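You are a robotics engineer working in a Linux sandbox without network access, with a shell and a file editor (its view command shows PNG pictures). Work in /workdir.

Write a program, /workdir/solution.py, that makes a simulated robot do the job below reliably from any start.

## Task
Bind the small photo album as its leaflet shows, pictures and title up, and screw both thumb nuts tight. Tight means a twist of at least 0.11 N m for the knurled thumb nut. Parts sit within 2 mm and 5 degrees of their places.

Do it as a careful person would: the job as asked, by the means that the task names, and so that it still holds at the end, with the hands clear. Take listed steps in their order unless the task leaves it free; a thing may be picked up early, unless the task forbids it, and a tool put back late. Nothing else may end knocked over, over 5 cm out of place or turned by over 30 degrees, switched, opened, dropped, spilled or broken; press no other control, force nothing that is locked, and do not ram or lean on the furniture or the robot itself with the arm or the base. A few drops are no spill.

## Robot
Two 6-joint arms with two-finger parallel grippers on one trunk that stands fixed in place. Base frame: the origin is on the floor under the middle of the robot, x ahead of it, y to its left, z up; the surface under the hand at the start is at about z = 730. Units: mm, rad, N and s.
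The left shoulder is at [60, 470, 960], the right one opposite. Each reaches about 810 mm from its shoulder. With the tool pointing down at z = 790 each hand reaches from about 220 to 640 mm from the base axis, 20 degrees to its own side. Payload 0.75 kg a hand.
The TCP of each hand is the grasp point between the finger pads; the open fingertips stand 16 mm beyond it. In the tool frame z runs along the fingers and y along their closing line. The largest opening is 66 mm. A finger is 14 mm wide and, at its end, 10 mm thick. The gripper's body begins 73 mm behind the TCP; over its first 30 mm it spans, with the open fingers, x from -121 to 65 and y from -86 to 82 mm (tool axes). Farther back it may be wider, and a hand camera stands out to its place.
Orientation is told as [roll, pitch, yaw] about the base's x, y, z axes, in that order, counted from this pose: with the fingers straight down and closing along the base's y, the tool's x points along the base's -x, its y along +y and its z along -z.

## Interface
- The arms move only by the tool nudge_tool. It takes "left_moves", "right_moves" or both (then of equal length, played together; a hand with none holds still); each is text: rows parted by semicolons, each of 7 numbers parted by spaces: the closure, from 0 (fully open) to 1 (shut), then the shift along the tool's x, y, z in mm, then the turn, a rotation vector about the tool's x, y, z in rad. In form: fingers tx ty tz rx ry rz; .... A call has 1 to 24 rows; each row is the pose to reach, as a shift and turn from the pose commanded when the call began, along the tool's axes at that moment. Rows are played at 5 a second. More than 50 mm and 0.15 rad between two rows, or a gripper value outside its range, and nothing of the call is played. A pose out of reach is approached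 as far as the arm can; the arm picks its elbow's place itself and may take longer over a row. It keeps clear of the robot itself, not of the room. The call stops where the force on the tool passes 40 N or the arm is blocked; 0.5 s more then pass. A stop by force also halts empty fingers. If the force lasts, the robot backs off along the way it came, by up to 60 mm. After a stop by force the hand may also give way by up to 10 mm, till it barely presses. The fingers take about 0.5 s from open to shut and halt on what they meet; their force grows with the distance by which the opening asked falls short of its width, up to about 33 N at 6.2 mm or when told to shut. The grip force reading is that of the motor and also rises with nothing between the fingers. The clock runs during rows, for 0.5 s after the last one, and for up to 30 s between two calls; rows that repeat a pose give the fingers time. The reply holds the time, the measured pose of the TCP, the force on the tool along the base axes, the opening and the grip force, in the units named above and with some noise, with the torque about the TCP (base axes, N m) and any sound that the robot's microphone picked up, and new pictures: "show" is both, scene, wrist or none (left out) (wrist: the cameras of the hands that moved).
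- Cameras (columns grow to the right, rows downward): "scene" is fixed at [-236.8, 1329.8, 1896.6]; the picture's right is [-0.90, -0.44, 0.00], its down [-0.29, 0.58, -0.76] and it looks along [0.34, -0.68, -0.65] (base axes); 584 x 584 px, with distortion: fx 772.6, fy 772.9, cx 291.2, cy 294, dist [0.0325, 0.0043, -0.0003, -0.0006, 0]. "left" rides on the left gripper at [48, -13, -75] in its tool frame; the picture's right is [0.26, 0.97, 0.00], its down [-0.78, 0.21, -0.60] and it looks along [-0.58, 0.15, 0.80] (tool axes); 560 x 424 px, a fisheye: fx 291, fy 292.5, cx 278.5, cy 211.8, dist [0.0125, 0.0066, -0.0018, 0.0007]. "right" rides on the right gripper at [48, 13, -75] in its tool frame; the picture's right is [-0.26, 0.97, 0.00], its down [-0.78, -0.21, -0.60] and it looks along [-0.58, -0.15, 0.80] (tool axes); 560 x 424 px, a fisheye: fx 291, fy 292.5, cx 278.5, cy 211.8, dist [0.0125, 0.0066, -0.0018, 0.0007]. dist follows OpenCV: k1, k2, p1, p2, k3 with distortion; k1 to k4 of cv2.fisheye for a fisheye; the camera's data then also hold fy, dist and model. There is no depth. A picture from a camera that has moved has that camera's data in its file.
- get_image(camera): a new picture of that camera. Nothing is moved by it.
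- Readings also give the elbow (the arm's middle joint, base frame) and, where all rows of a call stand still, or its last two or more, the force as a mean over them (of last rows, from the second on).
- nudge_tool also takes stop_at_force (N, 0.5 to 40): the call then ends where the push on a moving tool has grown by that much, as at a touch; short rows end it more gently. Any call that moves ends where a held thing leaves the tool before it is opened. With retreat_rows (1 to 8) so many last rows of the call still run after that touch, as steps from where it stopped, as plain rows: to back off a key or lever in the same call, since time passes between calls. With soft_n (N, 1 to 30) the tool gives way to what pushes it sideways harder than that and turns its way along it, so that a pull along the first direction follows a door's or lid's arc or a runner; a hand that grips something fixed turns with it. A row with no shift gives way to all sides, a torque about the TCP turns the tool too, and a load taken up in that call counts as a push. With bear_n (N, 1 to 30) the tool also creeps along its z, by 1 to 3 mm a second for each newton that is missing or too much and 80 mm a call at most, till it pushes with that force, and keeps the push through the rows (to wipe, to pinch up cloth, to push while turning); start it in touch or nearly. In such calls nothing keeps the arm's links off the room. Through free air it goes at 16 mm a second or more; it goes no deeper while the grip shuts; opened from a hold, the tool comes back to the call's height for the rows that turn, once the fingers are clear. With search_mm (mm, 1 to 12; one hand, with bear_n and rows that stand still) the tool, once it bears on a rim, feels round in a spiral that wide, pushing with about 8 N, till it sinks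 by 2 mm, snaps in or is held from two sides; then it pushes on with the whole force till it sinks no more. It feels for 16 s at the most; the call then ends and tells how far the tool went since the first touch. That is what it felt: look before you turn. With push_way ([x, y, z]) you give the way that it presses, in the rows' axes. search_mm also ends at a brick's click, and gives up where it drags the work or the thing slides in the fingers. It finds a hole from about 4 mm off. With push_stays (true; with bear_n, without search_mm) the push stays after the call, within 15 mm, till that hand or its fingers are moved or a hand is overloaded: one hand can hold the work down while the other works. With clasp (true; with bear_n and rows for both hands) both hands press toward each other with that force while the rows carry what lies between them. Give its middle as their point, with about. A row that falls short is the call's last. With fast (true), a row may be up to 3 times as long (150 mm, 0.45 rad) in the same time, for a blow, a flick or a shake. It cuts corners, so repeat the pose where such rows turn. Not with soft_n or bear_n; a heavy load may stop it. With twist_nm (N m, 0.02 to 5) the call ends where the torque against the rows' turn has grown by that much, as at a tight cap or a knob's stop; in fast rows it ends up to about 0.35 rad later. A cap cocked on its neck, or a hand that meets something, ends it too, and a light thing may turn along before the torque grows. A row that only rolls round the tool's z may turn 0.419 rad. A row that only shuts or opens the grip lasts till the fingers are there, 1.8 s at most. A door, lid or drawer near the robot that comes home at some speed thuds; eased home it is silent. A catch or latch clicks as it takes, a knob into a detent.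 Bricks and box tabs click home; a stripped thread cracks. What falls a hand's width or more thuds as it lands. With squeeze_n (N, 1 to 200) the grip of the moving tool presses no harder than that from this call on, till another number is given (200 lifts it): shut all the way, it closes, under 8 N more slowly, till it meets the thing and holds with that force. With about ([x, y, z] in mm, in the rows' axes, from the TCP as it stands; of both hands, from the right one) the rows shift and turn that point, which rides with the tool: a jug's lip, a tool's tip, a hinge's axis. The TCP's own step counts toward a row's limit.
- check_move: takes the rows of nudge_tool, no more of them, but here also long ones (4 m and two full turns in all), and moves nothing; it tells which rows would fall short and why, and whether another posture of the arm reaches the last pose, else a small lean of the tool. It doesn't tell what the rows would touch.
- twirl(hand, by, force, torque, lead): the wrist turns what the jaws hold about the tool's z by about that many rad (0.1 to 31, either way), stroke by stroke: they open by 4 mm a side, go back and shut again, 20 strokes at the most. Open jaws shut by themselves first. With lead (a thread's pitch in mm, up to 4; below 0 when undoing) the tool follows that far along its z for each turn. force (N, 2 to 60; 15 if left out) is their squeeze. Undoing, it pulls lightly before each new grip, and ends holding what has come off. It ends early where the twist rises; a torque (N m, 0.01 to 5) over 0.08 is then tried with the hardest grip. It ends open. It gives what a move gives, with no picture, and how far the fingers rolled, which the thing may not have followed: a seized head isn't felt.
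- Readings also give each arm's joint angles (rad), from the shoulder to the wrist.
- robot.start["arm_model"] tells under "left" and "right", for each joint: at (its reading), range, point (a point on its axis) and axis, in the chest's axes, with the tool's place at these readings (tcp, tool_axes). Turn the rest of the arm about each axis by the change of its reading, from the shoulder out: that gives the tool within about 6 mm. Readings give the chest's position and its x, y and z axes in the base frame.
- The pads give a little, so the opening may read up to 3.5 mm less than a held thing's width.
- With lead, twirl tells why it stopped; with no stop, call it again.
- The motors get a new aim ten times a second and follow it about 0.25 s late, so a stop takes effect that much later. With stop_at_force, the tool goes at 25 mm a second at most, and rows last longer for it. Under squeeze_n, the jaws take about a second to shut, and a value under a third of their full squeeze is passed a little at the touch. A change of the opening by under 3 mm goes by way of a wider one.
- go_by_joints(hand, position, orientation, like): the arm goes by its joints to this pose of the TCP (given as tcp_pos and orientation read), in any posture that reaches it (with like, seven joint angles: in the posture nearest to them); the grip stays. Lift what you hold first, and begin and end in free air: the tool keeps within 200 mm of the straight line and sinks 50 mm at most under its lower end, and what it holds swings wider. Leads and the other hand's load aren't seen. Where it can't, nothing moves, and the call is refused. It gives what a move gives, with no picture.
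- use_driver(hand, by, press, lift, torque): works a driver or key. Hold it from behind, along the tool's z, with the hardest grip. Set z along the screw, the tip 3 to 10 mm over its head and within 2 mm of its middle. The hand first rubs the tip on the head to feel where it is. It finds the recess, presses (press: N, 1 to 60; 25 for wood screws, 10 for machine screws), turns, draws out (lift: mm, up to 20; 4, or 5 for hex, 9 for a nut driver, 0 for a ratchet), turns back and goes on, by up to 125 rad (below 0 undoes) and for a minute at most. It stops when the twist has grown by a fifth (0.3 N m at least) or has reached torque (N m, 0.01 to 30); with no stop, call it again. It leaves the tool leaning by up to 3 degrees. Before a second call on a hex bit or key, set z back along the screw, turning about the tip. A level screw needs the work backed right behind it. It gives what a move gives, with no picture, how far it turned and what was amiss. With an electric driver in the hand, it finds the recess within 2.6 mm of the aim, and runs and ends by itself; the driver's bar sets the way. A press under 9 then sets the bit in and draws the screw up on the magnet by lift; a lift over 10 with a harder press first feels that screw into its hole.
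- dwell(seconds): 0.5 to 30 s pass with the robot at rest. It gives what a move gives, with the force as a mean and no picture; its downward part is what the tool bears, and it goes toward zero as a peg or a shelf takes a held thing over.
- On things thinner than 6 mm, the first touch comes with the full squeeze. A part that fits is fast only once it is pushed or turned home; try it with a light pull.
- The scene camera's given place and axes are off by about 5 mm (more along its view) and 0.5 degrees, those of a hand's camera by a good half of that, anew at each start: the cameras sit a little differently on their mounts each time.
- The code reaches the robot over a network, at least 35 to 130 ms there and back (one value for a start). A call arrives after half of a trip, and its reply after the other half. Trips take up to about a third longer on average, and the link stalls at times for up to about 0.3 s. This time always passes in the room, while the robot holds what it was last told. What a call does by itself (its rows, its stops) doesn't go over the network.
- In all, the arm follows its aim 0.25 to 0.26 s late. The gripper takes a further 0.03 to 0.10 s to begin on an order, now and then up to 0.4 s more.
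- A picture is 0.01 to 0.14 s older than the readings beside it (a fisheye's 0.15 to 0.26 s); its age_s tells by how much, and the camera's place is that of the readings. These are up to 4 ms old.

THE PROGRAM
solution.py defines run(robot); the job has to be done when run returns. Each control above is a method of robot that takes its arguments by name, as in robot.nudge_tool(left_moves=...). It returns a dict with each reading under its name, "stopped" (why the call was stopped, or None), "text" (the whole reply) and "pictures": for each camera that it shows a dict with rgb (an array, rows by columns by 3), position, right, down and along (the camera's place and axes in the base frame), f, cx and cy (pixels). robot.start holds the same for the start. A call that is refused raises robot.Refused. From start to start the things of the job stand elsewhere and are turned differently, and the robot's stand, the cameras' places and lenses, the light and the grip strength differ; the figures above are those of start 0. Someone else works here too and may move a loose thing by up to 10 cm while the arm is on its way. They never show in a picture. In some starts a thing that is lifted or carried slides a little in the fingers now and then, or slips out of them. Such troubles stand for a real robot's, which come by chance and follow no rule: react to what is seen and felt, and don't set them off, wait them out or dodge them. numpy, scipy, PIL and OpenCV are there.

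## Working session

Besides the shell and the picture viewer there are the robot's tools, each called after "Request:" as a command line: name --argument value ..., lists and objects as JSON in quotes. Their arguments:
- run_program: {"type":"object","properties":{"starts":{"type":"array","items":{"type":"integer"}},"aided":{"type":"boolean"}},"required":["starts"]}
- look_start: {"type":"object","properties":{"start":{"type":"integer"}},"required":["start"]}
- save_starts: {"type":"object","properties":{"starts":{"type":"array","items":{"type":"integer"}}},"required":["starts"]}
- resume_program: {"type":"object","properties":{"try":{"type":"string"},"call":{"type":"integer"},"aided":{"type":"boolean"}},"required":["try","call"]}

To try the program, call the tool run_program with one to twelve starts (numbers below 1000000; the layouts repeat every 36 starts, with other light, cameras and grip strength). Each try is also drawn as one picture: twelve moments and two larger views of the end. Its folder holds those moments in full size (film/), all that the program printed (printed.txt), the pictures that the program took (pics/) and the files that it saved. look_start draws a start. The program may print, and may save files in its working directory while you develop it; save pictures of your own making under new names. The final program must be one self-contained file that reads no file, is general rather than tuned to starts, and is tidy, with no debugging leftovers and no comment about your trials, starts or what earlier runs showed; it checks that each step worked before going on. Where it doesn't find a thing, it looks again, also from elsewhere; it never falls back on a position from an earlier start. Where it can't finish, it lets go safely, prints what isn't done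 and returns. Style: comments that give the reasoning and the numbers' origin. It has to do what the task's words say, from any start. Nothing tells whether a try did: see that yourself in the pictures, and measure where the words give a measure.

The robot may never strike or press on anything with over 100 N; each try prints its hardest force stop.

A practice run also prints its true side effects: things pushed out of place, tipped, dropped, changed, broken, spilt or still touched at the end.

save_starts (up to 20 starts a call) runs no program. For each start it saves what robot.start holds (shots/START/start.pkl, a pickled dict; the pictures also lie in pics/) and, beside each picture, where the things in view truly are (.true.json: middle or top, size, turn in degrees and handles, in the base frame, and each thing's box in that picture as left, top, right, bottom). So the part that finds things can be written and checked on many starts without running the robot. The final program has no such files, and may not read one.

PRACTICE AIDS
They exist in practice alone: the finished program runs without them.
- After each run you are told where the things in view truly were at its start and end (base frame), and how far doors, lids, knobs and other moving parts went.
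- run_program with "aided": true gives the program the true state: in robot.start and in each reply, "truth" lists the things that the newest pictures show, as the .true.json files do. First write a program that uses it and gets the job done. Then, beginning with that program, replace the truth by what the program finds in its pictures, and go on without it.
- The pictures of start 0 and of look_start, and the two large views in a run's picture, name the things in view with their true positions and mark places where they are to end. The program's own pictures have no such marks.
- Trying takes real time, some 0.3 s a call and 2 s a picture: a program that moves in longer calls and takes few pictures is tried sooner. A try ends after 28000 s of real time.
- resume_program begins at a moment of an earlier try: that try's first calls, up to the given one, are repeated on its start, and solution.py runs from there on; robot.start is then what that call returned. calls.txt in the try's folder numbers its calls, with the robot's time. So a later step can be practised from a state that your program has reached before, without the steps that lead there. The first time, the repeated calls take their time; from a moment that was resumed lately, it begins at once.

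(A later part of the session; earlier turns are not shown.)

```bash
cd /workdir; cat src/i_planning.py src/j_survey.py
```

```text
# ------------------------------------------------------------------------------------ planning
# A hold is a part's pose in the tool's axes. Choices are weighed by costs without a unit.

GRIP_DEPTH = 2.5            # how far the fingertips reach below a leaf where there is room
NUT_DEPTH = 5.5             # and beyond the middle of a nut's head
TILTS = np.radians(np.arange(-30, 51, 5))       # beyond these the gripper's body meets the table
REGRASP_COST = 4.0          # of laying a part down somewhere better and taking it again
NOTHING = np.zeros((0, 3))  # no points
STAND_FRONT, STAND_TOP = 184.0, 847.0           # the robot's own stand, with a margin
# The hand's outermost points: the ends of the fingers' rail, the camera, the bracket opposite
# to it and the fingers' backs.
HAND = np.array([(x, side * y, z) for side in (-1, 1) for x, y, z in (
    (10, 86, -73), (-10, 86, -73), (65, 15, -73), (65, 15, -100), (-110, 20, -88),
    (-125, 20, -125), (-24, 30, -38), (10, 45, -55), (-10, 45, -55))], float)


def opening_for(shape):
    """Five millimetres to spare on each side, as far as the gripper opens."""
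    return min(FULL_OPENING, shape.width + 10)


def spots_of(places, points):
    """The same points carried by each of several poses."""
    turned = np.asarray(points, float) @ places[..., :3, :3].swapaxes(-1, -2)
    return turned + places[..., None, :3, 3]


def tilt_of(tools):
    return np.arctan2(-tools[..., 2, 0], -tools[..., 2, 2])


def reach_costs(arm, tools):
    """An arm's cost for each pose; it is endless where the hand would meet the robot's stand."""
    points = spots_of(tools, HAND)
    meets = ((points[..., 0] < STAND_FRONT) & (points[..., 2] < STAND_TOP)).any(-1)
    return np.where(meets, np.inf, arm.kinematics.stretch(tools))


class Relief:
    """The heights of all that the hand must keep clear of, with 2 mm to spare all round."""

    CELL = 1.5
    CORNER, SIZE = np.array([0.0, -600.0]), np.array([600, 900])
    BODY = patch(180, 164, -73, 26, middle=(-28, 0))        # the gripper's, from its description

    def __init__(self, scene, without, floor=TABLE):
        points = scene.surface(without)
        points = points[np.argsort(points[:, 2])]
        heights = np.full(self.SIZE, floor, np.float32)
        heights[self.cells(points)] = points[:, 2]
        self.heights, self.wide, self.broad = (cv2.dilate(heights, np.ones((cells, cells)))
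                                               for cells in (3, 9, 17))

    def cells(self, points):
        index = np.clip(np.int32((points[..., :2] - self.CORNER) / self.CELL), 0, self.SIZE - 1)
        return index[..., 0], index[..., 1]

    def under(self, points):
        return self.heights[self.cells(points)]

    def lift(self, tools, shape=None, wide=False):
        """How far the tool must rise from each pose to grip or free a part there, or stay shut.

        With `wide` the fingers keep 6 mm away from things.
        """
        held, inner = (shape.width / 2, opening_for(shape) / 2) if shape else (0, 0)
        finger = [(x, y, FINGERTIP) for x in (-7, 0, 7)
                  for y in (held, inner, inner + 5, inner + 9.5)]
        finger += [(x, inner + y, FINGERTIP - rise) for rise in (12, 40)
                   for x in (-7 - 0.35 * rise, 0, 8 + 0.2 * rise) for y in (0, 9.5 + 0.5 * rise)]
        fingers = spots_of(tools, np.vstack([finger, np.multiply(finger, (1, -1, 1))]))
        body = spots_of(tools, self.BODY)
        below = (self.wide if wide else self.heights)[self.cells(fingers)]
        return np.maximum((below - fingers[..., 2]).max(1, initial=0),
                          (self.broad[self.cells(body)] - body[..., 2]).max(1) + 3)


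# Across a leaf, with the camera toward either end, at any offset from the middle and any tilt.
LEAF_GRASPS = np.array([flip @ tool_pose(offset, 0, 0, 0, tilt) @ pose((0, 0, -FINGERTIP))
                        for flip in (np.eye(4), HALF_TURN) for offset in range(-75, 76, 10)
                        for tilt in TILTS])


def rolled(place, angle, height=0.0):
    """A leaf's pose, turned about a line along it."""
    return place @ pose((0, 0, height), (angle, 0, 0)) @ pose((0, 0, -height))


def grip_frame(part):
    """A part's pose as the hand takes it. A spacer is too narrow to tell its roll."""
    if part.shape is not SPACER_STRIP:
        return part.pose
    return rolled(part.pose, -np.arctan2(*part.pose[2, 1:3]), SPACER / 2)


def leaf_grasps(part, relief):
    """Poses of the tool at a leaf or spacer, what each lacks of the full depth, and its cost."""
    shape, place = part.shape, grip_frame(part)
    # The hand leans sideways as the leaf does, or 3 degrees less so that its lower finger gets
    # deeper. Gripped more askew, a leaf turns onto its edge in the jaws.
    eases = (0, -0.05 * np.sign(place[2, 1])) if abs(place[2, 1]) > 0.05 else (0,)
    frames = np.repeat([rolled(place, ease) for ease in eases], len(LEAF_GRASPS), axis=0)
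    tools = frames @ np.tile(LEAF_GRASPS, (len(eases), 1, 1))
    corners = [(x, side * shape.width / 2, FINGERTIP) for side in (-1, 1) for x in (-7, 7)]
    higher_tip = spots_of(inverse(place) @ tools, corners)[..., 2].reshape(-1, 2, 2).min(2).max(1)
    tools[:, :3, 3] -= frames[:, :3, 2] * (higher_tip + GRIP_DEPTH)[:, None]
    lift = relief.lift(tools, shape)
    tools[:, :3, 3] += frames[:, :3, 2] * lift[:, None]
    # Under 1.5 mm of bite a grasp grows doubtful; on a page the photos' edge may still catch.
    lacking = np.maximum(0, lift - GRIP_DEPTH - (shape.thickness - 1.5))
    return tools, lift, (0.15 * lift + (0.4 if shape.is_page else 2.0) * lacking ** 1.5
                         + 0.12 * np.minimum(relief.lift(tools, shape, wide=True), 5))


def nut_grasps(part, relief):
    """Poses of the tool at a nut's head. The jaws close across the axis of one that leans."""
    axis, asides = part.pose[:3, 2], np.array([-3.5, 0, 3.5])
    yaws = np.arange(24) * np.pi / 12
    if lean_of(part.pose) > 0.3:
        yaws = np.arctan2(axis[1], axis[0]) + np.array([0, np.pi])
    tools = np.array([tool_pose(*carry(part.pose, (0, 0, NUT_HEAD)), yaw, tilt)
                      @ pose((aside, 0, NUT_DEPTH - FINGERTIP))
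                      for yaw in yaws for tilt in TILTS for aside in asides])
    lift = relief.lift(tools, NUT)
    tools[:, 2, 3] += lift
    # Laid down at the utmost tilt, the nut should stand nearly upright.
    tilts = tilt_of(inverse(part.pose) @ tools)
    return tools, lift, ((lift / 2.5) ** 2 + abs(np.resize(asides, len(tools))) / 3
                         + abs(tilts - np.clip(tilts, TILTS[0], TILTS[-1])) / 0.05)


def seating_costs(arm, shape, grasps, seats, relief, leeway=1.0):
    """What it costs to bring a part to each seat (rows) with each grasp (in the part's axes).

    Also returns how far above its seat it must be let go, which is little for a leaf: one that
    falls down the posts tends to wedge. A spacer is let go over the photos beside it.
    """
    tools = (np.array(seats)[:, None] @ grasps).reshape(-1, 4, 4)
    lift = relief.lift(tools, shape)
    tilt = tilt_of(tools)
    limit = {SPACER_STRIP: 3.0, NUT: -3.5}.get(shape, 0.0) + 4 * leeway
    possible = ((lift < limit) & (abs(tools[:, 2, 1]) < 0.09 * leeway)
                & (abs(tilt - 0.1) < 0.45 + 0.1 * leeway))
    costs = np.where(possible, reach_costs(arm, tools) + (tilt / 0.38) ** 2, np.inf)
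    return costs.reshape(len(seats), -1), lift.reshape(len(seats), -1)


def offset_of(grasps):
    """How far from a leaf's middle the fingertips are, toward the camera's end."""
    return spots_of(grasps, [(0, 0, FINGERTIP)])[..., 0, 0] * -np.sign(grasps[..., 1, 1])


def offset_costs(shape, grasps):
    """Best is an offset of 20 mm: then the camera sees both holes of a held leaf."""
    leeway = {SPACER_STRIP: 30, NUT: np.inf}.get(shape, 45)
    return ((offset_of(grasps) - 20) / leeway) ** 2


def failure_costs(tools, failures):
    """Poses near one at which the hand has failed are shunned."""
    apart = [np.linalg.norm((tools - failure)[:, :3, 1:] * (60, 20, 1), axis=(1, 2))
             for failure in failures]
    return sum(3 * np.exp(-(distance / 20) ** 2) for distance in apart)


def reaches_from_above(arm, tool):
    return arm.reaches(tool, backed(tool, 100))


class Grasp:
    """The cheapest way to take a part: straight to its seat or, failing that, to lay it down.

    A hand that is `poised` over the part stays there unless another grasp is clearly better.
    """

    def __init__(self, scene, arms, part, seats, failures, poised=None):
        self.part, self.stuck, self.cost, self.lift = part, scene.stuck_to(part), np.inf, np.inf
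        self.wanted = bool(seats) and not part.may_be_rolled and not self.stuck
        shape, relief = part.shape, Relief(scene, part)
        tools, lifts, costs = (nut_grasps if shape is NUT else leaf_grasps)(part, relief)
        costs = costs + failure_costs(tools, failures)
        grasps = inverse(grip_frame(part)) @ tools
        awkward = offset_costs(shape, grasps) + (tilt_of(tools) / 0.9) ** 2
        if shape.is_blank:      # it is to tip over, so it is taken by its end and from beyond it
            awkward = np.minimum(((offset_of(grasps) - 65) / 15) ** 2
                                 + ((tilt_of(tools) - 0.8) / 0.2) ** 2, 2 * REGRASP_COST + awkward)
        if self.stuck and shape.is_page:        # it is to be turned upright, square to the hand
            helping = Draw(inverse(part.pose) @ self.stuck.pose).helping
            near = np.linalg.norm((grasps - helping)[:, :2, 3], axis=1) < HANDS_APART + 5
            awkward += (tilt_of(tools) / 0.25) ** 2 + 8 * near
        options = []
        for arm in arms:
            taking = costs + reach_costs(arm, tools)
            if poised:
                apart = np.linalg.norm((tools - poised.tool)[:, :3] * (40, 40, 40, 1), axis=(1, 2))
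                taking += np.where(arm is poised.arm, np.minimum(apart / 40, 0.8), 0.8)
            ways = [(None, REGRASP_COST * bool(seats) + awkward / 2)]
            if self.wanted:
                ways += zip(seats, seating_costs(arm, shape, grasps, seats, relief)[0] + awkward)
            options += [(taking[i] + cost[i], arm, seat, i) for seat, cost in ways
                        for i in np.flatnonzero(taking + cost < 60)]
        reaches = functools.cache(lambda arm, i: reaches_from_above(arm, tools[i]))
        for total, arm, seat, i in sorted(options, key=lambda option: option[0])[:600]:
            if reaches(arm, i) and (seat is None or reaches_from_above(arm, seat @ grasps[i])):
                self.cost, self.arm, self.tool, self.lift = total, arm, tools[i], lifts[i]
                self.direct = seat is not None  # dbg
                break

    def stations(self, scene):
        """Where the hand looks at the part from, on its way down."""
        height = max(40, Relief(scene, None).lift(self.tool[None], FRONT_COVER)[0] + 15)
        return backed(self.tool, height + 55), backed(self.tool, height)


class Pull:
    """The cheapest way to draw a leaf from where the hand can't straddle it.

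    That is close to the robot's stand or far out. The shut fingers reach in at a slant, hook
    behind the leaf and go by `way`, toward the middle of the table.
    """

    def __init__(self, scene, arms, part, failures):
        # Heights are off by a millimetre or two, but the table is never above what lies on it.
        place, half = grip_frame(part), part.shape.width / 2
        self.part, self.cost, relief = part, np.inf, Relief(scene, part, min(TABLE, place[2, 3]))
        across, lengths = unit(np.cross(place[:3, 0], (0, 0, 1))), np.arange(0, 91, 5.0)
        # A page is pulled more unwillingly than a spacer, since it may plough under others.
        effort = (2 if part.shape is SPACER_STRIP else 3) * REGRASP_COST
        # Hooked at its middle, a leaf slides as it lies and needs room all along. Hooked near an
        # end, it turns, and its other end swings back toward the table's edge: a second choice.
        hooks = [(0, 0, np.linspace(-85, 85, 35))]
        hooks += itertools.product((-75, -60, -45, 45, 60, 75), (-0.4, 0, 0.4), [None])
        # A roll about the fingers gets the last joint away from the end of its range.
        for (offset, swerve, edge), roll, side, tilt in itertools.product(
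                hooks, (0, -0.3, 0.3), (-1, 1), (0.55, 0.7)):
            back = carry(place, (offset, side * half, 0))
            front = carry(place, [(x, -side * half, 0) for x in ([offset] if offset else edge)])
            way = turn((0, 0, swerve)) @ across * side
            hook = back - across * side * (6 + 10 * abs(swerve)) - (0, 0, GRIP_DEPTH)
            tool = (tool_pose(*hook, np.arctan2(way[1], way[0]), tilt) @ pose(rotation=(0, 0, roll))
                    @ pose((-7, 0, -FINGERTIP)))
            lifts = relief.lift(np.array([pose(way * length) @ tool for length in lengths]))
            ahead = relief.under(front + (lengths + 3)[:, None, None] * way)
            count = np.cumprod((lifts < GRIP_DEPTH + 2 + 5 * abs(roll))
                               & (ahead < front[:, 2] + 4).all(1)).sum()
            if count < 5 or not scene.ground.table[scene.ground.cells(hook)]:
                continue
            tool, way = raised(tool, lifts[:count].max()), way * lengths[count - 1]
            for arm in arms:
                middle = (380, scene.jig[1, 3] + 0.3 * arm.kinematics.shoulder[1])
                before, after = (np.linalg.norm(spot[:2] - middle) for spot in (back, back + way))
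                cost = (effort + after / 200 + (after - before) / 25
                        + abs(swerve) + tilt + 2 * abs(roll) + 2 * bool(offset)
                        + (reach_costs(arm, tool[None]) + failure_costs(tool[None], failures))[0])
                if (after < before - 10 and cost < self.cost
                        and arm.reaches(tool, pose(way) @ tool, tool @ pose((0, 0, -150)))):
                    self.cost, self.arm, self.tool, self.way = cost, arm, tool, way

    def stations(self, scene):
        """The fingers go in along their own length, which passes under the edge of the stand."""
        return self.tool @ pose((0, 0, -150)), self.tool @ pose((0, 0, -95))


def plan_seating(scene, arm, part, hold, seats=None):
    """The seat for a held part and the height over it at which to let go; None if none suits."""
    seats, grasp = seats or scene.seats(part.shape), inverse(hold)
    costs, lifts = seating_costs(arm, part.shape, grasp[None], seats, Relief(scene, part), 1.8)
    return next(((seats[i], lifts[i, 0]) for i in np.argsort(costs[:, 0])
                 if costs[i, 0] < np.inf and reaches_from_above(arm, seats[i] @ grasp)), None)


def resting_places(scene, shape, relief, jutting=NOTHING):
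    """Level poses in which a part can lie, on free table or across a rest, and their costs.

    `jutting` are the points, in the part's axes, of anything that is stuck in it.
    """
    ground = scene.ground
    free = (ground.free > 0.5) & (relief.under(ground.SPOTS) == TABLE)
    room = cv2.distanceTransform(cv2.medianBlur(np.uint8(free), 3), cv2.DIST_L2, 3) * ground.CELL
    spots = ground.SPOTS[::4, ::4][room[::4, ::4] > shape.width / 2 + 12] + (0, 0, TABLE)
    places = np.tile([flat_pose(0, 0, 0, yaw) for yaw in np.arange(24) * np.pi / 12],
                     (len(spots), 1, 1))
    places[:, :3, 3] = np.repeat(spots, 24, axis=0)
    outline = np.vstack([patch(shape.length, shape.width, step=12), jutting])
    spare = room[ground.cells(spots_of(places, outline))].min(1, initial=99)
    places, costs = places[spare > 7], 18 / np.minimum(spare[spare > 7], 30)
    # Rails give the fingers room to reach below a leaf. Laid over one rail only, it tips by some
    # degrees until its other end is on the table.
    across = [(rest @ flat_pose(x, y, RAIL_HEIGHT, np.radians(side * 90 + skew)), abs(y) / 70)
              for rest, length in scene.rests for side in (-1, 1) for skew in (-30, -15, 0, 15, 30)
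              for y in (-100, -80, -12, 0, 12, 80, 100) for x in np.arange(-length, length, 8)
              if abs(x) + 60 * abs(np.tan(np.radians(skew))) + shape.width / 4 + 15 < length / 2]
    if across and shape is not NUT:
        across, tipping = map(np.array, zip(*across))
        around = spots_of(across, np.vstack([patch(shape.length + 10, shape.width + 10, step=8),
                                             jutting]))
        clear = (np.isin(relief.under(around) - TABLE, (0, REST_BOARD, RAIL_HEIGHT)).all(1)
                 & (ground.table[ground.cells(around)].mean(1) > 0.9))
        places, costs = np.vstack([places, across[clear]]), np.r_[costs, tipping[clear]]
    return places, costs + np.linalg.norm(places[:, :2, 3] - scene.jig[:2, 3], axis=1) / 300


def plan_parking(scene, arms, arm, part, grasp, spacer=None):
    """Where to lay a held part down so that it can be taken to its seat from there.

    `grasp` is the tool's pose in the part's axes, and `spacer` that of a spacer by which it hangs.
    Returns the part's pose as it is let go.
    """
    shape, relief = part.shape, Relief(scene, part)
    held, jutting = (shape, NOTHING) if spacer is None else (
        SPACER_STRIP, carry(spacer, patch(LENGTH + 10, SPACER_WIDTH + 10, step=12)))
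    places, costs = resting_places(scene, shape, relief, jutting)
    costs += reach_costs(arm, places @ grasp)
    order = np.argsort(costs)[:min(4000, np.isfinite(costs).sum())]
    places, costs = places[order], costs[order]
    # The next grasps that would do, reckoned with the fingertips as low as the part's underside.
    nexts = np.array([flip @ tool_pose(offset * (shape is not NUT), 0, 7 * abs(np.sin(tilt)), 0, tilt)
                      @ pose((0, 0, -FINGERTIP)) for flip in (np.eye(4), HALF_TURN)
                      for offset in (20, 40) for tilt in TILTS[2:-2:2]])
    onward = np.full(len(places), 2 * REGRASP_COST)
    for other in arms:
        seating = seating_costs(other, shape, nexts, scene.seats(shape), relief)[0].min(0)
        onward = np.minimum(onward, (reach_costs(other, places[:, None] @ nexts) + seating
                                     + offset_costs(shape, nexts)).min(1, initial=np.inf))
    lifts = relief.lift(places @ grasp, held)
    for i in np.argsort(costs + onward + lifts / 8)[:400]:
        place = raised(places[i], lifts[i])
        if reaches_from_above(arm, place @ grasp):
            return place
    return None


def plan_turning(scene, arm, part, grasp):
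    """Where a held leaf can stand on its far end, 20 degrees past upright, and tip over.

    It falls between the open fingers and, if it is held by its end and from beyond it, past the
    hand. Returns the tool's pose and the spot where the leaf will lie, or None.
    """
    if offset_of(grasp) < 40 or tilt_of(grasp) < 0.45:
        return None
    places, costs = resting_places(scene, part.shape, Relief(scene, part))
    costs[places[:, 2, 3] > TABLE] = np.inf
    end = (LENGTH / 2, 0, 0)
    tools = (places @ pose(end, (0, -np.radians(110), 0)) @ pose(end)
             @ (HALF_TURN if grasp[1, 1] > 0 else np.eye(4)) @ grasp)
    costs = 3 * costs + reach_costs(arm, tools)     # room counts most, since the leaf may skid
    for i in np.argsort(costs)[:min(1000, np.isfinite(costs).sum())]:
        # With the forearm rolled by over 2 rad, the hand would swing wide on its way there.
        if arm.reaches(tools[i], raised(tools[i], 120)) and abs(arm.joints_for(tools[i])[3]) < 2:
            return tools[i], places[i, :3, 3]
    return None


def choose(scene, arms, failures, poised=None):
    """The next move: the part whose turn it is or else what lies on it or over its seat."""
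    shape, options = scene.next_shape, []
    in_the_way = [part for part in scene.parts if scene.is_over_seat(part)]
    for part in scene.of(shape) or scene.of(BLANKS.get(shape)):
        first, moves = (in_the_way + [part])[0], 0
        while moves < 3 and (upper := scene.burden_of(first)):
            first, moves = upper, moves + 1
        due = first.shape is shape and all(other is first for other in in_the_way)
        plan = Grasp(scene, arms, first, scene.seats(shape) * due, failures, poised)
        if plan.stuck and plan.lift > GRIP_DEPTH + 1.5 and not first.laid:
            # The fingers can't get beside the page's board, so it may be lifted by its spacer.
            plan = min(plan, Grasp(scene, arms, plan.stuck, [], failures, poised),
                       key=lambda plan: plan.cost)
        if plan.cost > 2 * REGRASP_COST and first.shape is not NUT:
            plan = min(plan, Pull(scene, arms, first, failures), key=lambda plan: plan.cost)
        # A part with few edges found may be half hidden, or not there at all.
        doubtful = part.support < 60 and shape is not NUT
        touching = any(map(part.meets, scene.parts))    # and so perhaps stuck
        options.append((plan.cost + 10 * moves + 2 * doubtful + 3 * touching, plan))
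    cost, plan = min(options, key=lambda option: option[0], default=(np.inf, None))
    return plan if cost < np.inf else None
# ------------------------------------------------------------------------------ looking around

# Stations of the tool as x and y from the jig, height, yaw and tilt; y and yaw are mirrored for
# the right arm. The camera looks back past the fingers, away from the side that its yaw tells.
OVERVIEW = [(-75, 330, 980, np.pi, -0.25), (65, 330, 980, np.pi, -0.2), (185, 300, 960, np.pi, 0),
            (65, 480, 980, np.pi / 2, -0.1), (65, 330, 980, np.pi / 2, 0),
            (65, 170, 960, np.pi / 2, 0)]
AT_THE_JIG = [(0, 20, 880, np.pi / 2, 0), (0, 40, 860, np.pi / 2, 0.3),
              (30, 10, 880, -np.pi / 2, -0.2), (50, 40, 900, np.pi, 0)]
AHEAD = np.array([335.0, 0.0])      # the middle of the space that both arms reach


class Hands:
    """Both arms. They take turns, because one that is close by bends the other's way."""

    def __init__(self, robot):
        self.arms = [Arm(robot, side) for side in ("left", "right")]
        self.arm, self.priors = self.arms[1], {}
        for arm in self.arms:
            arm.take_aim()

    def use(self, arm):
        if arm is not self.arm:
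            self.arm.park()
            self.arm = arm

    def look_from(self, x, y, z, yaw, tilt):
        """A picture from this station or the nearest within reach, in a list; else none."""
        arm = self.arm
        home = np.array([360, 0.6 * arm.kinematics.shoulder[1]])
        for share, swerve in itertools.product(np.arange(0, 0.9, 0.08), (0, 0.3, -0.3)):
            place = tool_pose(*((x, y) + share * (home - (x, y))), z, yaw + swerve, tilt)
            if arm.reaches(place):
                arm.travel(place)
                return [arm.look()]
        return []

    def tour(self, arm, stations, origin):
        """Pictures from some stations. The table ends sooner on the right than on the left."""
        self.use(arm)
        arm.grip(FULL_OPENING)
        side, scale = (1, 1.0) if arm.side == "left" else (-1, 0.55)
        return [view for x, y, z, yaw, tilt in stations for view in
                self.look_from(origin[0] + x, origin[1] + side * scale * y, z, side * yaw, tilt)]

    def gauge_camera(self, views):
        """Learns a camera's place on the tool and its colour cast from its first pictures."""
        arm = self.arm
        arm.kinematics.errors[10:], information = calibrate_mount(views)
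        prior = np.diag(ERROR_SIGMA ** -2.0)
        prior[10:, 10:] = np.linalg.inv(np.linalg.inv(information)
                                        + spread(0.3, 0.3, 0.3, 0.001, 0.001, 0.001))
        self.priors[arm.kinematics] = (arm.kinematics.errors.copy(), prior)
        for view in views:
            view.refresh()
        arm.cast = colour_cast(views)
        for view in views:
            view.balance(arm.cast)

    def survey(self):
        """Looks over the table with both hands, learns the arms' errors and finds the parts."""
        views, origin = [], AHEAD
        for arm in self.arms:
            own = self.tour(arm, OVERVIEW, origin)
            self.gauge_camera(own)
            views += own
            origin = self.find_jig(views, origin)[:2, 3]
            views += self.tour(arm, AT_THE_JIG, origin)
        scene = Scene(self.find_jig(views, origin))
        scene.update(views)
        return scene

    def find_jig(self, views, origin):
        """Calibrates the arms with these pictures, and with more if they don't show the jig."""
        for shift in ((0, -120), (60, 100), (-40, -200), None):
            sightings = landmarks(views)
            if sum(sighting.key is BACK_COVER for sighting in sightings) >= 2:
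                places = calibrate(self.priors, sightings)
                say('calibrated', len(sightings), 'misfit', np.percentile([s.misfit for s in sightings], [50, 80, 95]), show(places[BACK_COVER]))  # dbg
                for view in views:
                    view.refresh()
                return places[BACK_COVER]
            if shift:
                views += self.tour(self.arm, OVERVIEW[-2:] + AT_THE_JIG[-1:], origin + shift)
        raise Setback("the jig with the back cover isn't to be seen")

    def look_at(self, scene, spot):
        """Looks at a spot from three sides, with the arm that is nearer to it."""
        self.use(min(self.arms, key=lambda arm: np.linalg.norm(arm.kinematics.shoulder - spot)
                     - 60 * (arm is self.arm)))
        self.arm.grip(FULL_OPENING)
        toward = self.arm.kinematics.shoulder - spot
        yaws = np.arctan2(toward[1], toward[0]) + np.array([-0.9, 0, 0.9])
        scene.update([view for yaw in yaws for view in self.look_from(
            spot[0] + 60 * np.cos(yaw), spot[1] + 60 * np.sin(yaw), 910, yaw, 0)])

    def search(self, scene, attempt):
        """Looks over the whole table again, each time from other places and other sides."""
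        shift = 45 * ring(5)[2 * attempt % 5, :2]
        stations = [(x, y, z - 40, yaw + 0.5 * (-1) ** attempt, tilt) for x, y, z, yaw, tilt in OVERVIEW]
        stations += [(0, 330, 920, 0, 0), (0, 130, 920, 0.3, 0), (170, 90, 920, 2.4, 0.2)]
        for arm in sorted(self.arms, key=lambda arm: arm is not self.arm):
            scene.update(self.tour(arm, stations, scene.jig[:2, 3] + shift))
```

```bash
cd /workdir; cat src/h_scene.py; cat src/y_dbg.py
```

```text
# ----------------------------------------------------------------------------------- the scene

PARTS_LEVEL = 747.0     # most parts lie on a rest, with their upper side at about this height
UNMOVED = spread(1.5, 1.5, 1, 0.02, 0.012, 0.015)       # how a part seems to move between postures


def shown(view, colour, points):
    """How likely each point is to show a material, and whether the picture holds it at all."""
    pixels = view.pixels(points).reshape(1, -1, 2)
    return sample(view.colour(colour), pixels)[0], sample(view.clear, pixels)[0] > 0


def share_shown(views, colour, points):
    likes, seen = np.hstack([shown(view, colour, points) for view in views])
    return (likes * seen).sum() / max(seen.sum(), len(points) / 5)


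def plausible(fit):
    """Whether a part could rest there; the leaflet's drawings stand upright and higher."""
    lean = abs(fit.pose[2, 0]) if fit.shape is SPACER_STRIP else lean_of(fit.pose)
    return 715 < fit.pose[2, 3] < 800 and (fit.shape is NUT or lean < 0.7)


def sightings_in(view, shapes):
    """What a picture shows of these kinds of parts. The finds stay with the picture."""
    unsought = [shape for shape in shapes if shape not in view.sightings]
    plan = Plan(view, PARTS_LEVEL) if unsought else None
    for shape in unsought:
        view.sightings[shape] = [Sighting(fit) for fit in find_in_view(shape, plan)
                                 if plausible(fit)]
    return [sighting for shape in shapes for sighting in view.sightings[shape]]


def jig_shown(view, place):
    """How clearly a picture shows pine around the back cover and posts on it, if it lies so."""
    rim = np.vstack([patch(190, 0, middle=(0, 42 * a)) for a in (-1, 1)])
    posts = [np.array([(x, HOLE_Y, z) for z in range(10, 33, 2)]) for x in (-HOLE_X, HOLE_X)]
    return (share_shown([view], "pine", carry(place, rim))
            * min(share_shown([view], "brass", carry(place, post)) for post in posts)) ** 2


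def landmarks(views):
    """Sightings of the covers and pages, for a calibration; as yet they may differ by 45 mm."""
    shapes, chosen = [BACK_COVER, FRONT_COVER, *PAGES], []
    finds = [(view, sighting) for view in views for sighting in sightings_in(view, shapes)]
    for shape in shapes:
        own = sorted(((view, s, s.place()) for view, s in finds if s.key is shape),
                     key=lambda find: find[1].support)
        votes = np.array([jig_shown(view, place) if shape is BACK_COVER else sighting.support
                          for view, sighting, place in own])
        if len(own) and votes.max() > 0.05:
            agree = np.array([[np.linalg.norm((a - b)[:2, 3]) < 45 and a[:3, 0] @ b[:3, 0] > 0.9
                               for *_, a in own] for *_, b in own])
            best = itertools.compress(own, agree[np.argmax(agree @ votes)])
            chosen += {view: sighting for view, sighting, _ in best}.values()
    return chosen


class Ground:
    """Where the pictures have shown free table and pine wood; newer pictures outweigh older."""

    CELL = 3.0
    SPOTS = grid(np.arange(100, 790, CELL), np.arange(-520, 680, CELL))

    def __init__(self):
        self.free, self.pine, self.table = np.zeros((3, *self.SPOTS.shape[:2]), np.float32)

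    def add(self, view):
        eye = view.pose[:3, 3] - (0, 0, TABLE)
        slant = np.linalg.norm(self.SPOTS[..., :2] - eye[:2], axis=2) / eye[2]
        trust = np.clip(1.4 - slant, 0, 0.7)        # none beyond 55 degrees off the plumb
        for height in (TABLE + 15, TABLE + 1):      # a rest's top and foot
            pixels = view.pixels(self.SPOTS + (0, 0, height))
            weight = trust * sample(view.clear, pixels)
            pine, bare = (sample(view.colour(name), pixels) for name in ("pine", "bare"))
            self.pine += weight * bare * (pine - 2 * (bare - pine) - self.pine) / 2
        self.free += weight * (sample(view.colour("table"), pixels) - self.free)
        # The table is what lies between the larger patches of its wood.
        wood = cv2.findNonZero(np.uint8(cv2.blur(self.free, (9, 9)) > 0.6))
        if wood is not None:
            cv2.fillConvexPoly(self.table, cv2.convexHull(wood), 1)

    def cells(self, points):
        """The indices of the cells that hold these points."""
        index = np.int32((points[..., :2] - self.SPOTS[0, 0, :2]) / self.CELL + 0.5)
        return tuple(np.clip(index[..., 1 - k], 0, self.free.shape[k] - 1) for k in (0, 1))

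    def rests(self, jig):
        """Pose and length of each rest: the rectangle that takes in most pine and least table."""
        pine, found = self.pine * self.table, []
        pine[self.cells(carry(jig, patch(260, 104, step=2)))] = -0.3
        for length in REST_LENGTHS:
            size = (round(length / self.CELL) | 1, round(REST_WIDTH / self.CELL) | 1)
            best, place = 0.1 * size[0] * size[1], None
            for turned, place_of in turned_maps(pine, pine > 0.3, self.SPOTS, (self.CELL,) * 2,
                                                (40, 16), 1.5):
                _, score, _, cell = cv2.minMaxLoc(box_sum(turned, size))
                if score > best:
                    best, place = score, raised(place_of(*cell), TABLE)
            if place is not None:
                found.append((place, length))
                pine[self.cells(carry(place, patch(length + 12, REST_WIDTH + 12, step=2)))] = -0.3
        return found


def same_spot(shape, place, other):
    if shape is NUT:
        return np.linalg.norm((place - other)[:2] @ (0, 0, NUT_HEIGHT / 2, 1)) < 14
    return overlap(place, other, shape.width) > 0.45


class Part:
    """A loose part as it was last seen."""

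    def __init__(self, shape, place):
        self.shape, self.support = shape, 0
        self.seen = False       # by the latest pictures
        self.laid = False       # where it lies, by the robot
        self.riders = []        # the parts that came up with it when it was lifted
        self.put_at(place)

    def put_at(self, place):
        self.pose, self.covariance, self.views = place, spread(5, 5, 5, 0.1, 0.1, 0.1), []

    def take_over(self, fit):
        """Adopts a new fit, but keeps the pictures that showed the part better."""
        before = self.middle
        self.pose, self.covariance, self.seen = fit.pose, fit.covariance, True
        moved = np.linalg.norm(self.middle - before)
        if moved > 5 or fit.support > 0.4 * self.support:
            self.support, self.views = fit.support, fit.views
        self.laid = self.laid and moved < 20

    @property
    def middle(self):
        return carry(self.pose, (0, 0, self.shape.height / 2))

    @property
    def may_be_rolled(self):
        """Whether a spacer may lean sideways, which the pictures hardly show.

        Rolled by over 11 degrees, its diagonal, it turns on in the jaws and levers the posts over.
        Only one that rests on two different heights can lie so, unless it was laid there with care.
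        """
        pitch, roll = abs(self.pose[2, :2])
        return self.shape is SPACER_STRIP and not self.laid and (pitch > 0.035 or roll > 0.26)

    def is_at(self, place):
        return same_spot(self.shape, place, self.pose)

    def gap_over(self, points):
        """How far the part's underside is above each point; NaN where it isn't above or below."""
        up = self.pose[2, :3]
        own = carry(inverse(self.pose), points)
        gaps = -own[:, 2] / up[2]
        inside = (abs(own + gaps[:, None] * up)[:, :2] < (LENGTH / 2, self.shape.width / 2)).all(1)
        return np.where(inside, gaps, np.nan)

    def meets(self, other):
        """Whether the two overlap as seen from above."""
        return other is not self and any(
            np.isfinite(flat.gap_over(carry(part.pose, part.shape.top(3)))).any()
            for flat, part in ((self, other), (other, self)) if flat.shape is not NUT)

    def is_wedged_in(self, page):
        """Whether this is a spacer that runs over a page's board and on under its photos."""
        if self.shape is not SPACER_STRIP or not page.shape.is_page:
            return False
        if self in page.riders and page in self.riders:
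            return True
        points = carry(self.pose, patch(LENGTH - 4, 6, SPACER, 2))
        x, y, _ = carry(inverse(page.pose), points).T
        board, photos = (points[(abs(x) < 80) & (low < y) & (y < high)]
                         for low, high in ((13, 27), (-24, 5)))
        return (len(board) > 15 and len(photos) > 40 and bool(self.views)
                and share_shown(self.views, "grey", board) > 0.6
                and share_shown(self.views, "grey", photos) < 0.2)

    def lies_on(self, other):
        """Whether this part is in the way of lifting another."""
        if not self.meets(other):
            return False
        if self.is_wedged_in(other) or other.is_wedged_in(self):
            return self.shape.is_page
        if self in other.riders or other in self.riders:
            return self in other.riders
        if self.shape is NUT:
            return other.gap_over(self.middle[None])[0] < 0
        points = carry(other.pose, other.shape.top(3) * (1, 1, 0.5))
        gaps = self.gap_over(points) + self.shape.thickness / 2
        shared = np.isfinite(gaps)
        if shared.sum() < 3:
            return False
        evidence = np.clip(gaps[shared].mean() / 5, -1, 1)
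        # Where a spacer meets a leaf, the colour tells better than the heights which is on top.
        for spacer, leaf, sign in ((self, other, 1), (other, self, -1)):
            if spacer.shape is SPACER_STRIP and leaf.shape not in (SPACER_STRIP, NUT):
                for view in spacer.views:
                    grey, seen = shown(view, "grey", points[shared])
                    evidence += sign * ((2 * grey - 1) * seen).sum() / (len(grey) + 40)
        return evidence > 0


class Scene:
    """The jig, the rests and the parts that are not yet on the posts."""

    def __init__(self, jig):
        self.jig = flat_pose(*jig[:2, 3], JIG_TOP, yaw_of(jig))
        self.ground, self.rests, self.parts = Ground(), [], []
        self.stacked = []       # the leaves on the posts
        self.nutted = {}        # for each post that has a nut, by its x: whether that is tight

    @property
    def stack_height(self):
        """The height at which the next leaf will rest; a spacer is as thick as the photos."""
        return COVER + sum(shape.thickness for shape in self.stacked)

    @property
    def next_shape(self):
        return (LEAVES + [NUT])[len(self.stacked)]

    @property
    def free_post(self):
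        return -HOLE_X if HOLE_X in self.nutted else HOLE_X

    def seats(self, shape):
        """The poses in which a part of this kind is in its place, if its turn were now."""
        if shape is NUT:
            return [self.post(self.free_post) @ flat_pose(0, 0, -NUT_SINKS, yaw)
                    for yaw in np.arange(12) * np.pi / 6]
        seat = self.jig @ pose((0, HOLE_Y - shape.hole_y, self.stack_height))
        return [seat, seat @ HALF_TURN] if shape is SPACER_STRIP else [seat]

    def post(self, x):
        """The pose of a post's tip."""
        return self.jig @ pose((x, HOLE_Y, POST_TOP))

    def offsets(self, shape, place):
        """For each hole of a part at this pose: its distance from its post, and its height over
        the place where it belongs."""
        seat = min(self.seats(shape), key=lambda seat: -seat[:3, 0] @ place[:3, 0])
        misses = carry(place, shape.holes) - carry(seat, shape.holes)
        return np.linalg.norm(misses[:, :2], axis=1), misses[:, 2]

    def is_threaded(self, shape, place):
        """Whether the part whose turn it is has the posts through its holes, if it lies so."""
        aside, above = self.offsets(shape, place)
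        if shape is NUT:    # one that stands beside the post is 8 mm from it at least
            return shape is self.next_shape and aside[0] < 6 and above[0] < NUT_SINKS + 2
        return (shape is self.next_shape and aside.max() < 3 and place[2, 2] > 0.95
                and -5 < above.min() and above.max() < POST_TOP - self.stack_height - 3)

    def is_over_seat(self, part):
        """Whether a loose part reaches over the stack."""
        points = carry(inverse(self.jig), carry(part.pose, part.shape.top()))
        over = (abs(points[:, :2]) < (LENGTH / 2 + 2, LEAF_WIDTH / 2 + 2)).all(1)
        return (over & (points[:, 2] > self.stack_height + 1)).any()

    def surface(self, without):
        """Points, a millimetre apart, on the upper side of everything but one part."""
        fixtures = [(raised(self.jig, TABLE - JIG_TOP), JIG)]
        fixtures += [(place, rest_patches(length)) for place, length in self.rests]
        points = [carry(place, patch(length, width, height, 1, middle))
                  for place, patches in fixtures for length, width, height, middle in patches]
        # Beside a spacer the photos of the page below stand as high as the spacer will.
        top = self.stacked[-1] if self.stacked else BACK_COVER
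        top = PAGES[0] if top.is_page else BACK_COVER
        things = [(top, raised(self.jig, self.stack_height - top.thickness))]
        things += [(NUT, self.post(x)) for x in self.nutted]
        things += [(part.shape, part.pose) for part in self.parts if part is not without]
        return np.vstack(points + [carry(place, shape.top(1)) for shape, place in things])

    def wedge_in(self, part):
        """The spacer, if any, that is stuck in a part."""
        return next((other for other in self.parts if other.is_wedged_in(part)), None)

    def stuck_to(self, part):
        """The same, or else the page in which a part is stuck."""
        return self.wedge_in(part) or next(filter(part.is_wedged_in, self.parts), None)

    def burden_of(self, part):
        """The first part, if any, that lies on a part or on the spacer that is stuck in it."""
        wedge = self.wedge_in(part)
        return next((other for other in self.parts if other is not part
                     and (other.lies_on(part) or wedge and other.lies_on(wedge))), None)

    def rises(self, part, lifted, view):
        """For each neighbour of a part that is now at the pose `lifted`: 1 if it has come up too,
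        -1 if it has stayed down, and 0 if the picture doesn't tell."""
        rises, doubt = {}, spread(4, 4, 4, 0.1, 0.1, 0.05)
        for other in filter(part.meets, self.parts):
            up, down = (Fit(other.shape, [view], move @ other.pose, doubt)
                        for move in (lifted @ inverse(part.pose), np.eye(4)))
            say('  rider?', other.shape.name, 'up %.0f %.2f down %.0f %.2f' % (up.support, up.share, down.support, down.share))  # dbg
            # The fingers hide much of it, and chance edges make up a share of about 0.1.
            rises[other] = sum(sign for sign, fit, rival in ((1, up, down), (-1, down, up))
                               if fit.support > 6 and fit.share > max(0.2, 1.7 * rival.share))
        return rises

    def of(self, shape):
        return [part for part in self.parts if part.shape is shape]

    def update(self, views):
        """Takes in new pictures, made with empty hands."""
        shapes, due = dict.fromkeys(LEAVES[len(self.stacked):] + [NUT]), self.next_shape
        for view in views:
            self.ground.add(view)
            sightings_in(view, shapes)
        self.rests = self.ground.rests(self.jig)
        parts = [part for shape in shapes for part in self.revise(shape, views)]
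        if due in BLANKS and not any(part.shape is due and part.seen for part in parts):
            if blanks := self.revise(BLANKS[due], views):
                parts = blanks + [part for part in parts if part.shape is not due]
        self.parts = [part for part in parts if not self.is_mirage(part, parts)]

    def revise(self, shape, views):
        """The parts of one kind: those that the pictures confirm or at least don't rule out."""
        known, fits, found = self.of(shape), [], []
        finds = [(view, sighting) for view in views for sighting in sightings_in(view, [shape])]
        for view, sighting in sorted(finds, key=lambda find: -find[1].support):
            guess = sighting.place()
            on_table = self.ground.table[self.ground.cells(guess[:3, 3])]
            if on_table and not any(same_spot(shape, guess, fit.pose) for _, fit in fits):
                fit = confirmed(shape, views, guess, first_doubt(view, guess), shape is NUT)
                fits += [(fit.support, fit)] if fit else []
        # What is known of a part counts too, unless a fresh find explains the pictures better.
        for part in known:
            part.seen = False
            fit = confirmed(shape, views, part.pose, part.covariance + UNMOVED)
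            fits += [(1.2 * fit.support, fit)] if fit else []
        for _, fit in sorted(fits, key=lambda entry: -entry[0]):
            if not any(part.is_at(fit.pose) for part in found):
                found.append(next((part for part in known
                                   if part.is_at(fit.pose) and part not in found),
                                  Part(shape, fit.pose)))
                found[-1].take_over(fit)
        unseen = [part for part in known if part not in found
                  and not any(other.is_at(part.pose) for other in found)
                  and share_shown(views, "bare", carry(part.pose, shape.core)) < 0.35 + 0.3 * (shape is NUT)]
        parts = sorted(found, key=lambda part: -part.support) + unseen
        return parts if shape in (SPACER_STRIP, NUT) else parts[:1]

    def is_mirage(self, part, parts):
        """Whether a find is a part that is in its place already, or a spot in a photo."""
        if part.shape is SPACER_STRIP and self.stacked:
            top = self.seats(SPACER_STRIP)[0]
            below = part.middle[2] < top[2, 3] - 1 or self.stacked[-1] is SPACER_STRIP
            aside = np.linalg.norm(carry(inverse(top), part.middle)[1:])
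            return below and part.is_at(top) and aside < 9
        if part.shape is NUT:
            on_post = any(part.is_at(self.post(x)) for x in self.nutted)
            around = part.middle + ring(6) * 6
            return on_post or any((leaf.gap_over(around) > -PAGE_PHOTOS).all()
                                  for leaf in parts if leaf.shape.is_page)
        return False


def confirmed(shape, views, guess, doubt, any_way_up=False):
    """A fit to the four pictures that show a spot best, if two of them bear it out."""
    def worth(view):
        seen = shown(view, "bare", carry(guess, shape.top(10)))[1].mean()
        return seen / np.linalg.norm(view.pose[:3, 3] - guess[:3, 3]) ** 2 if seen > 0.25 else 0

    views = sorted(filter(worth, views), key=worth)[-4:]
    if len(views) < 2:
        return None
    fit = Fit(shape, views, guess, doubt)
    if any_way_up and believable(fit):
        fit = fit_nut(views, fit.pose)
    least = (8, 0.5) if shape is NUT else (12, 0.25)
    agreeing = sum(w.sum() > least[0] and w.mean() > least[1] for w in fit.weights if len(w))
    solid = share_shown(views, "bare", carry(fit.pose, shape.core)) < 0.2
    if shape.is_blank:      # photos or a title would take up two fifths of one half
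        halves = [carry(fit.pose, patch(150, 24, shape.thickness, middle=(0, y))) for y in (-9, 9)]
        solid = all(share_shown(views, shape.colour, half) > 0.8 for half in halves)
    return fit if believable(fit) and plausible(fit) and agreeing >= 2 and solid else None
import pickle, time, sys, os, types, io
LOG = []
LIVE = [None]


def say(*a):
    if LIVE[0] is None or LIVE[0].__dict__.get('offline'):
        print(*a)
    else:
        with open('say.txt', 'a') as f:
            print('[%d %.0fs]' % (LIVE[0].n, time.process_time()), *a, file=f)


CAP = 1500


def spy(arm, stroke):
    if 'truth' in arm.robot.start and stroke > 4:
        r = arm.play([arm.aim] * 2, show='wrist')
        say('      spy', [(t['centre'], t['yaw']) for t in r['truth'] if 'nut' in t['name'] and t['centre'][2] > 770])


def record(arm, what, data):
    if what == 'look':
        data.number = LIVE[0].n
    elif what == 'follow':
        LOG.append(dict(n=LIVE[0].n, h=arm.side, aim=arm.aim, q=arm.joints, **data))


class Tap:
    """Logs the replies (without pictures' pixels) so that a try can be replayed offline."""
    def __init__(self, robot, n=0):
        self.robot, self.n, self.start, self.Refused = robot, n, robot.start, robot.Refused
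        LIVE[0] = self
        np.set_printoptions(precision=2, suppress=True, linewidth=200)
        self.keep('start', {}, robot.start)

    def keep(self, name, args, reply):
        slim = dict(reply, pictures={k: {a: b for a, b in p.items() if a != 'rgb'} for k, p in (reply.get('pictures') or {}).items()})
        with open('calls.pkl', 'ab') as f:
            pickle.dump((self.n, name, args, slim), f)

    def __getattr__(self, name):
        def call(**args):
            reply = getattr(self.robot, name)(**args)
            self.n += 1
            self.last_time = reply.get('time', 0)
            self.keep(name, args, reply)
            sounds = [l for l in reply['text'].split('\n') if 'sound' in l or 'heard' in l]
            if reply.get('stopped') or sounds:
                say('   !', name, str(reply.get('stopped'))[:150], sounds)
            return reply
        return call


def named():
    return {k: v for k, v in [(s.name, s) for s in globals().values() if isinstance(s, Shape)] + [(s.name, s) for s in PAGES]
            + [(k, v) for k, v in globals().items() if isinstance(v, type) and v.__module__ == Shape.__module__]}


def freeze(obj, path):
    names = {id(v): k for k, v in named().items()}

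    class P(pickle.Pickler):
        def persistent_id(self, o):
            if o is LIVE[0]:
                return 'robot'
            if isinstance(o, np.ndarray) and o.shape[:2] == (424, 560):
                return 'picture'
            return names.get(id(o))
    with open(path, 'wb') as f:
        P(f).dump(obj)


def thaw(path):
    names = dict(named(), robot=LIVE[0], picture=None)

    class U(pickle.Unpickler):
        def persistent_load(self, k):
            return names[k]
    with open(path, 'rb') as f:
        return U(f).load()


def show(p):
    return np.r_[p[:3, 3], np.degrees(np.arctan2(p[2, 1], p[2, 2])), np.degrees(-np.arcsin(p[2, 0])), np.degrees(yaw_of(p))].round(1)


def sb(a, b):
    s = step_between(a, b)
    return np.r_[s[:3], np.degrees(s[3:])].round(1)


def tell(scene, arms=None):
    if arms and not LIVE[0].__dict__.get('offline'):
        pickle.dump(([(a.kinematics.errors, a.cast) for a in arms], scene.jig), open('cal.pkl', 'wb'))
    say('  scene:', '; '.join('%s %s n%d' % (p.shape.name[:3], show(p.pose).round().astype(int).tolist(), p.support) for p in scene.parts),
        '| rests', [show(r)[[0, 1, 5]].round().astype(int).tolist() for r, _ in scene.rests])


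def describe(p):
    if p is None:
        return 'None'
    g = inverse(p.part.pose) @ p.tool
    return '%s %s %s cost %.1f at %s n%d off %.0f tilt %.0f ask %.0f %s' % (
        type(p).__name__, p.part.shape.name, p.arm.side, p.cost, show(p.part.pose), p.part.support, carry(g, (0, 0, 16))[0] * -np.sign(g[1, 1]),
        np.degrees(tilt_of(p.tool)), np.degrees(g[2, 1]), 'lift %.1f %s' % (p.lift, 'direct' * p.direct) if isinstance(p, Grasp) else p.way)




def start_number():
    import re
    m = re.search(r'start(\d+)', os.getcwd())
    return int(m.group(1)) if m else 0


KNOWN = {19: (2, -68, 45, -70), 20: (2, 54, -11, -63), 24: (0, 59, 8, 70), 27: (0, -51, 21, 38), 28: (2, -11, -56, -37), 32: (2, 2, 41, -42), 33: (2, 9, 73, 54)}


def topple(job):
    """wedge experiment: the wedged page is due first"""
    global CAP
    k, x, y, yaw = KNOWN[start_number() % 36]
    page = job.scene.of(PAGES[k])[0]
    true = page.pose @ flat_pose(x, y, 0, np.radians(yaw))
    spacer = max(job.scene.of(SPACER_STRIP), key=lambda s: overlap(s.pose, true, 15))
    say('WEDGE', page.shape.name, show(inverse(page.pose) @ spacer.pose), (x, y, yaw), spacer.is_wedged_in(page))
    LEAVES[0] = page.shape
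    CAP = 330


def variant(wedge):
    return []


def peek(parting):
    a, b = parting.holder, parting.helper
    r = command({a: [a.aim] * 2, b: [b.aim] * 2}, show='wrist')
    LOG.append(dict(n=LIVE[0].n, hold=parting.hold, grip=parting.grip, wedge=parting.spacer, holder=a.side))
    pickle.dump(LOG, open('log.pkl', 'wb'))
    say('        truth', [(t['name'][:8], t['centre'], t['yaw'], t['tilt']) for t in r.get('truth', []) if t['centre'][2] > 800 and t['centre'][0] < 650])
```

```bash
cd /workdir; grep -n "Pull\|lay down\|SETBACK\|turn over\|shift" runs/035_start67/say.txt | cut -c1-220; echo; grep -n "Pull\|lay down\|SETBACK\|turn over\|shift" runs/034_start38/say.txt | cut -c1-220; ls runs/035_start67; cat runs/035_start67/printed.txt | tail -40 | cut -c1-250
```

```text
70:[221 50s] SETBACK the arm was stopped in row 7 (left hand): the held thing left the tool; the commanded pose is now the measured one 
86:[269 56s] PLAN Pull spacer left cost 9.4 at [226.4 467.6 725.8  -0.9   0.   76.5] n197 off -62 tilt 32 ask 0 [ 72.39 -53.48   0.  ]
87:[277 58s]   anew Pull spacer left cost 9.3 at [226.7 468.9 727.4  -1.7   0.5  76.8] n166 off -47 tilt 32 ask 0 [ 72.73 -53.01   0.  ]
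96:[308 64s]   lay down [ 467.5  233.5  746.     0.    -0.  -150. ]

82:[291 66s]   lay down [464.2  88.7 746.    0.   -0.   -4.5]
106:[357 73s]   lay down [364. -64. 730.   0.  -0. 165.]
121:[409 78s] PLAN Pull spacer left cost 9.0 at [235.4 369.3 741.3  -3.5  10.  101.5] n170 off 0 tilt 32 ask -10 [88.2  17.93  0.  ]
122:[415 80s]   anew Pull spacer left cost 9.0 at [235.1 366.1 742.2 -10.1   9.7 102.3] n179 off 0 tilt 32 ask -10 [87.95 19.1   0.  ]
130:[443 84s]   lay down [465.4 104.6 746.    0.   -0.   25.5]
cal.pkl
calls.pkl
calls.txt
film
film.png
pics
printed.txt
say.txt
solution.py
setbacks 1 calls 742 cpu 90
The album is bound.
```

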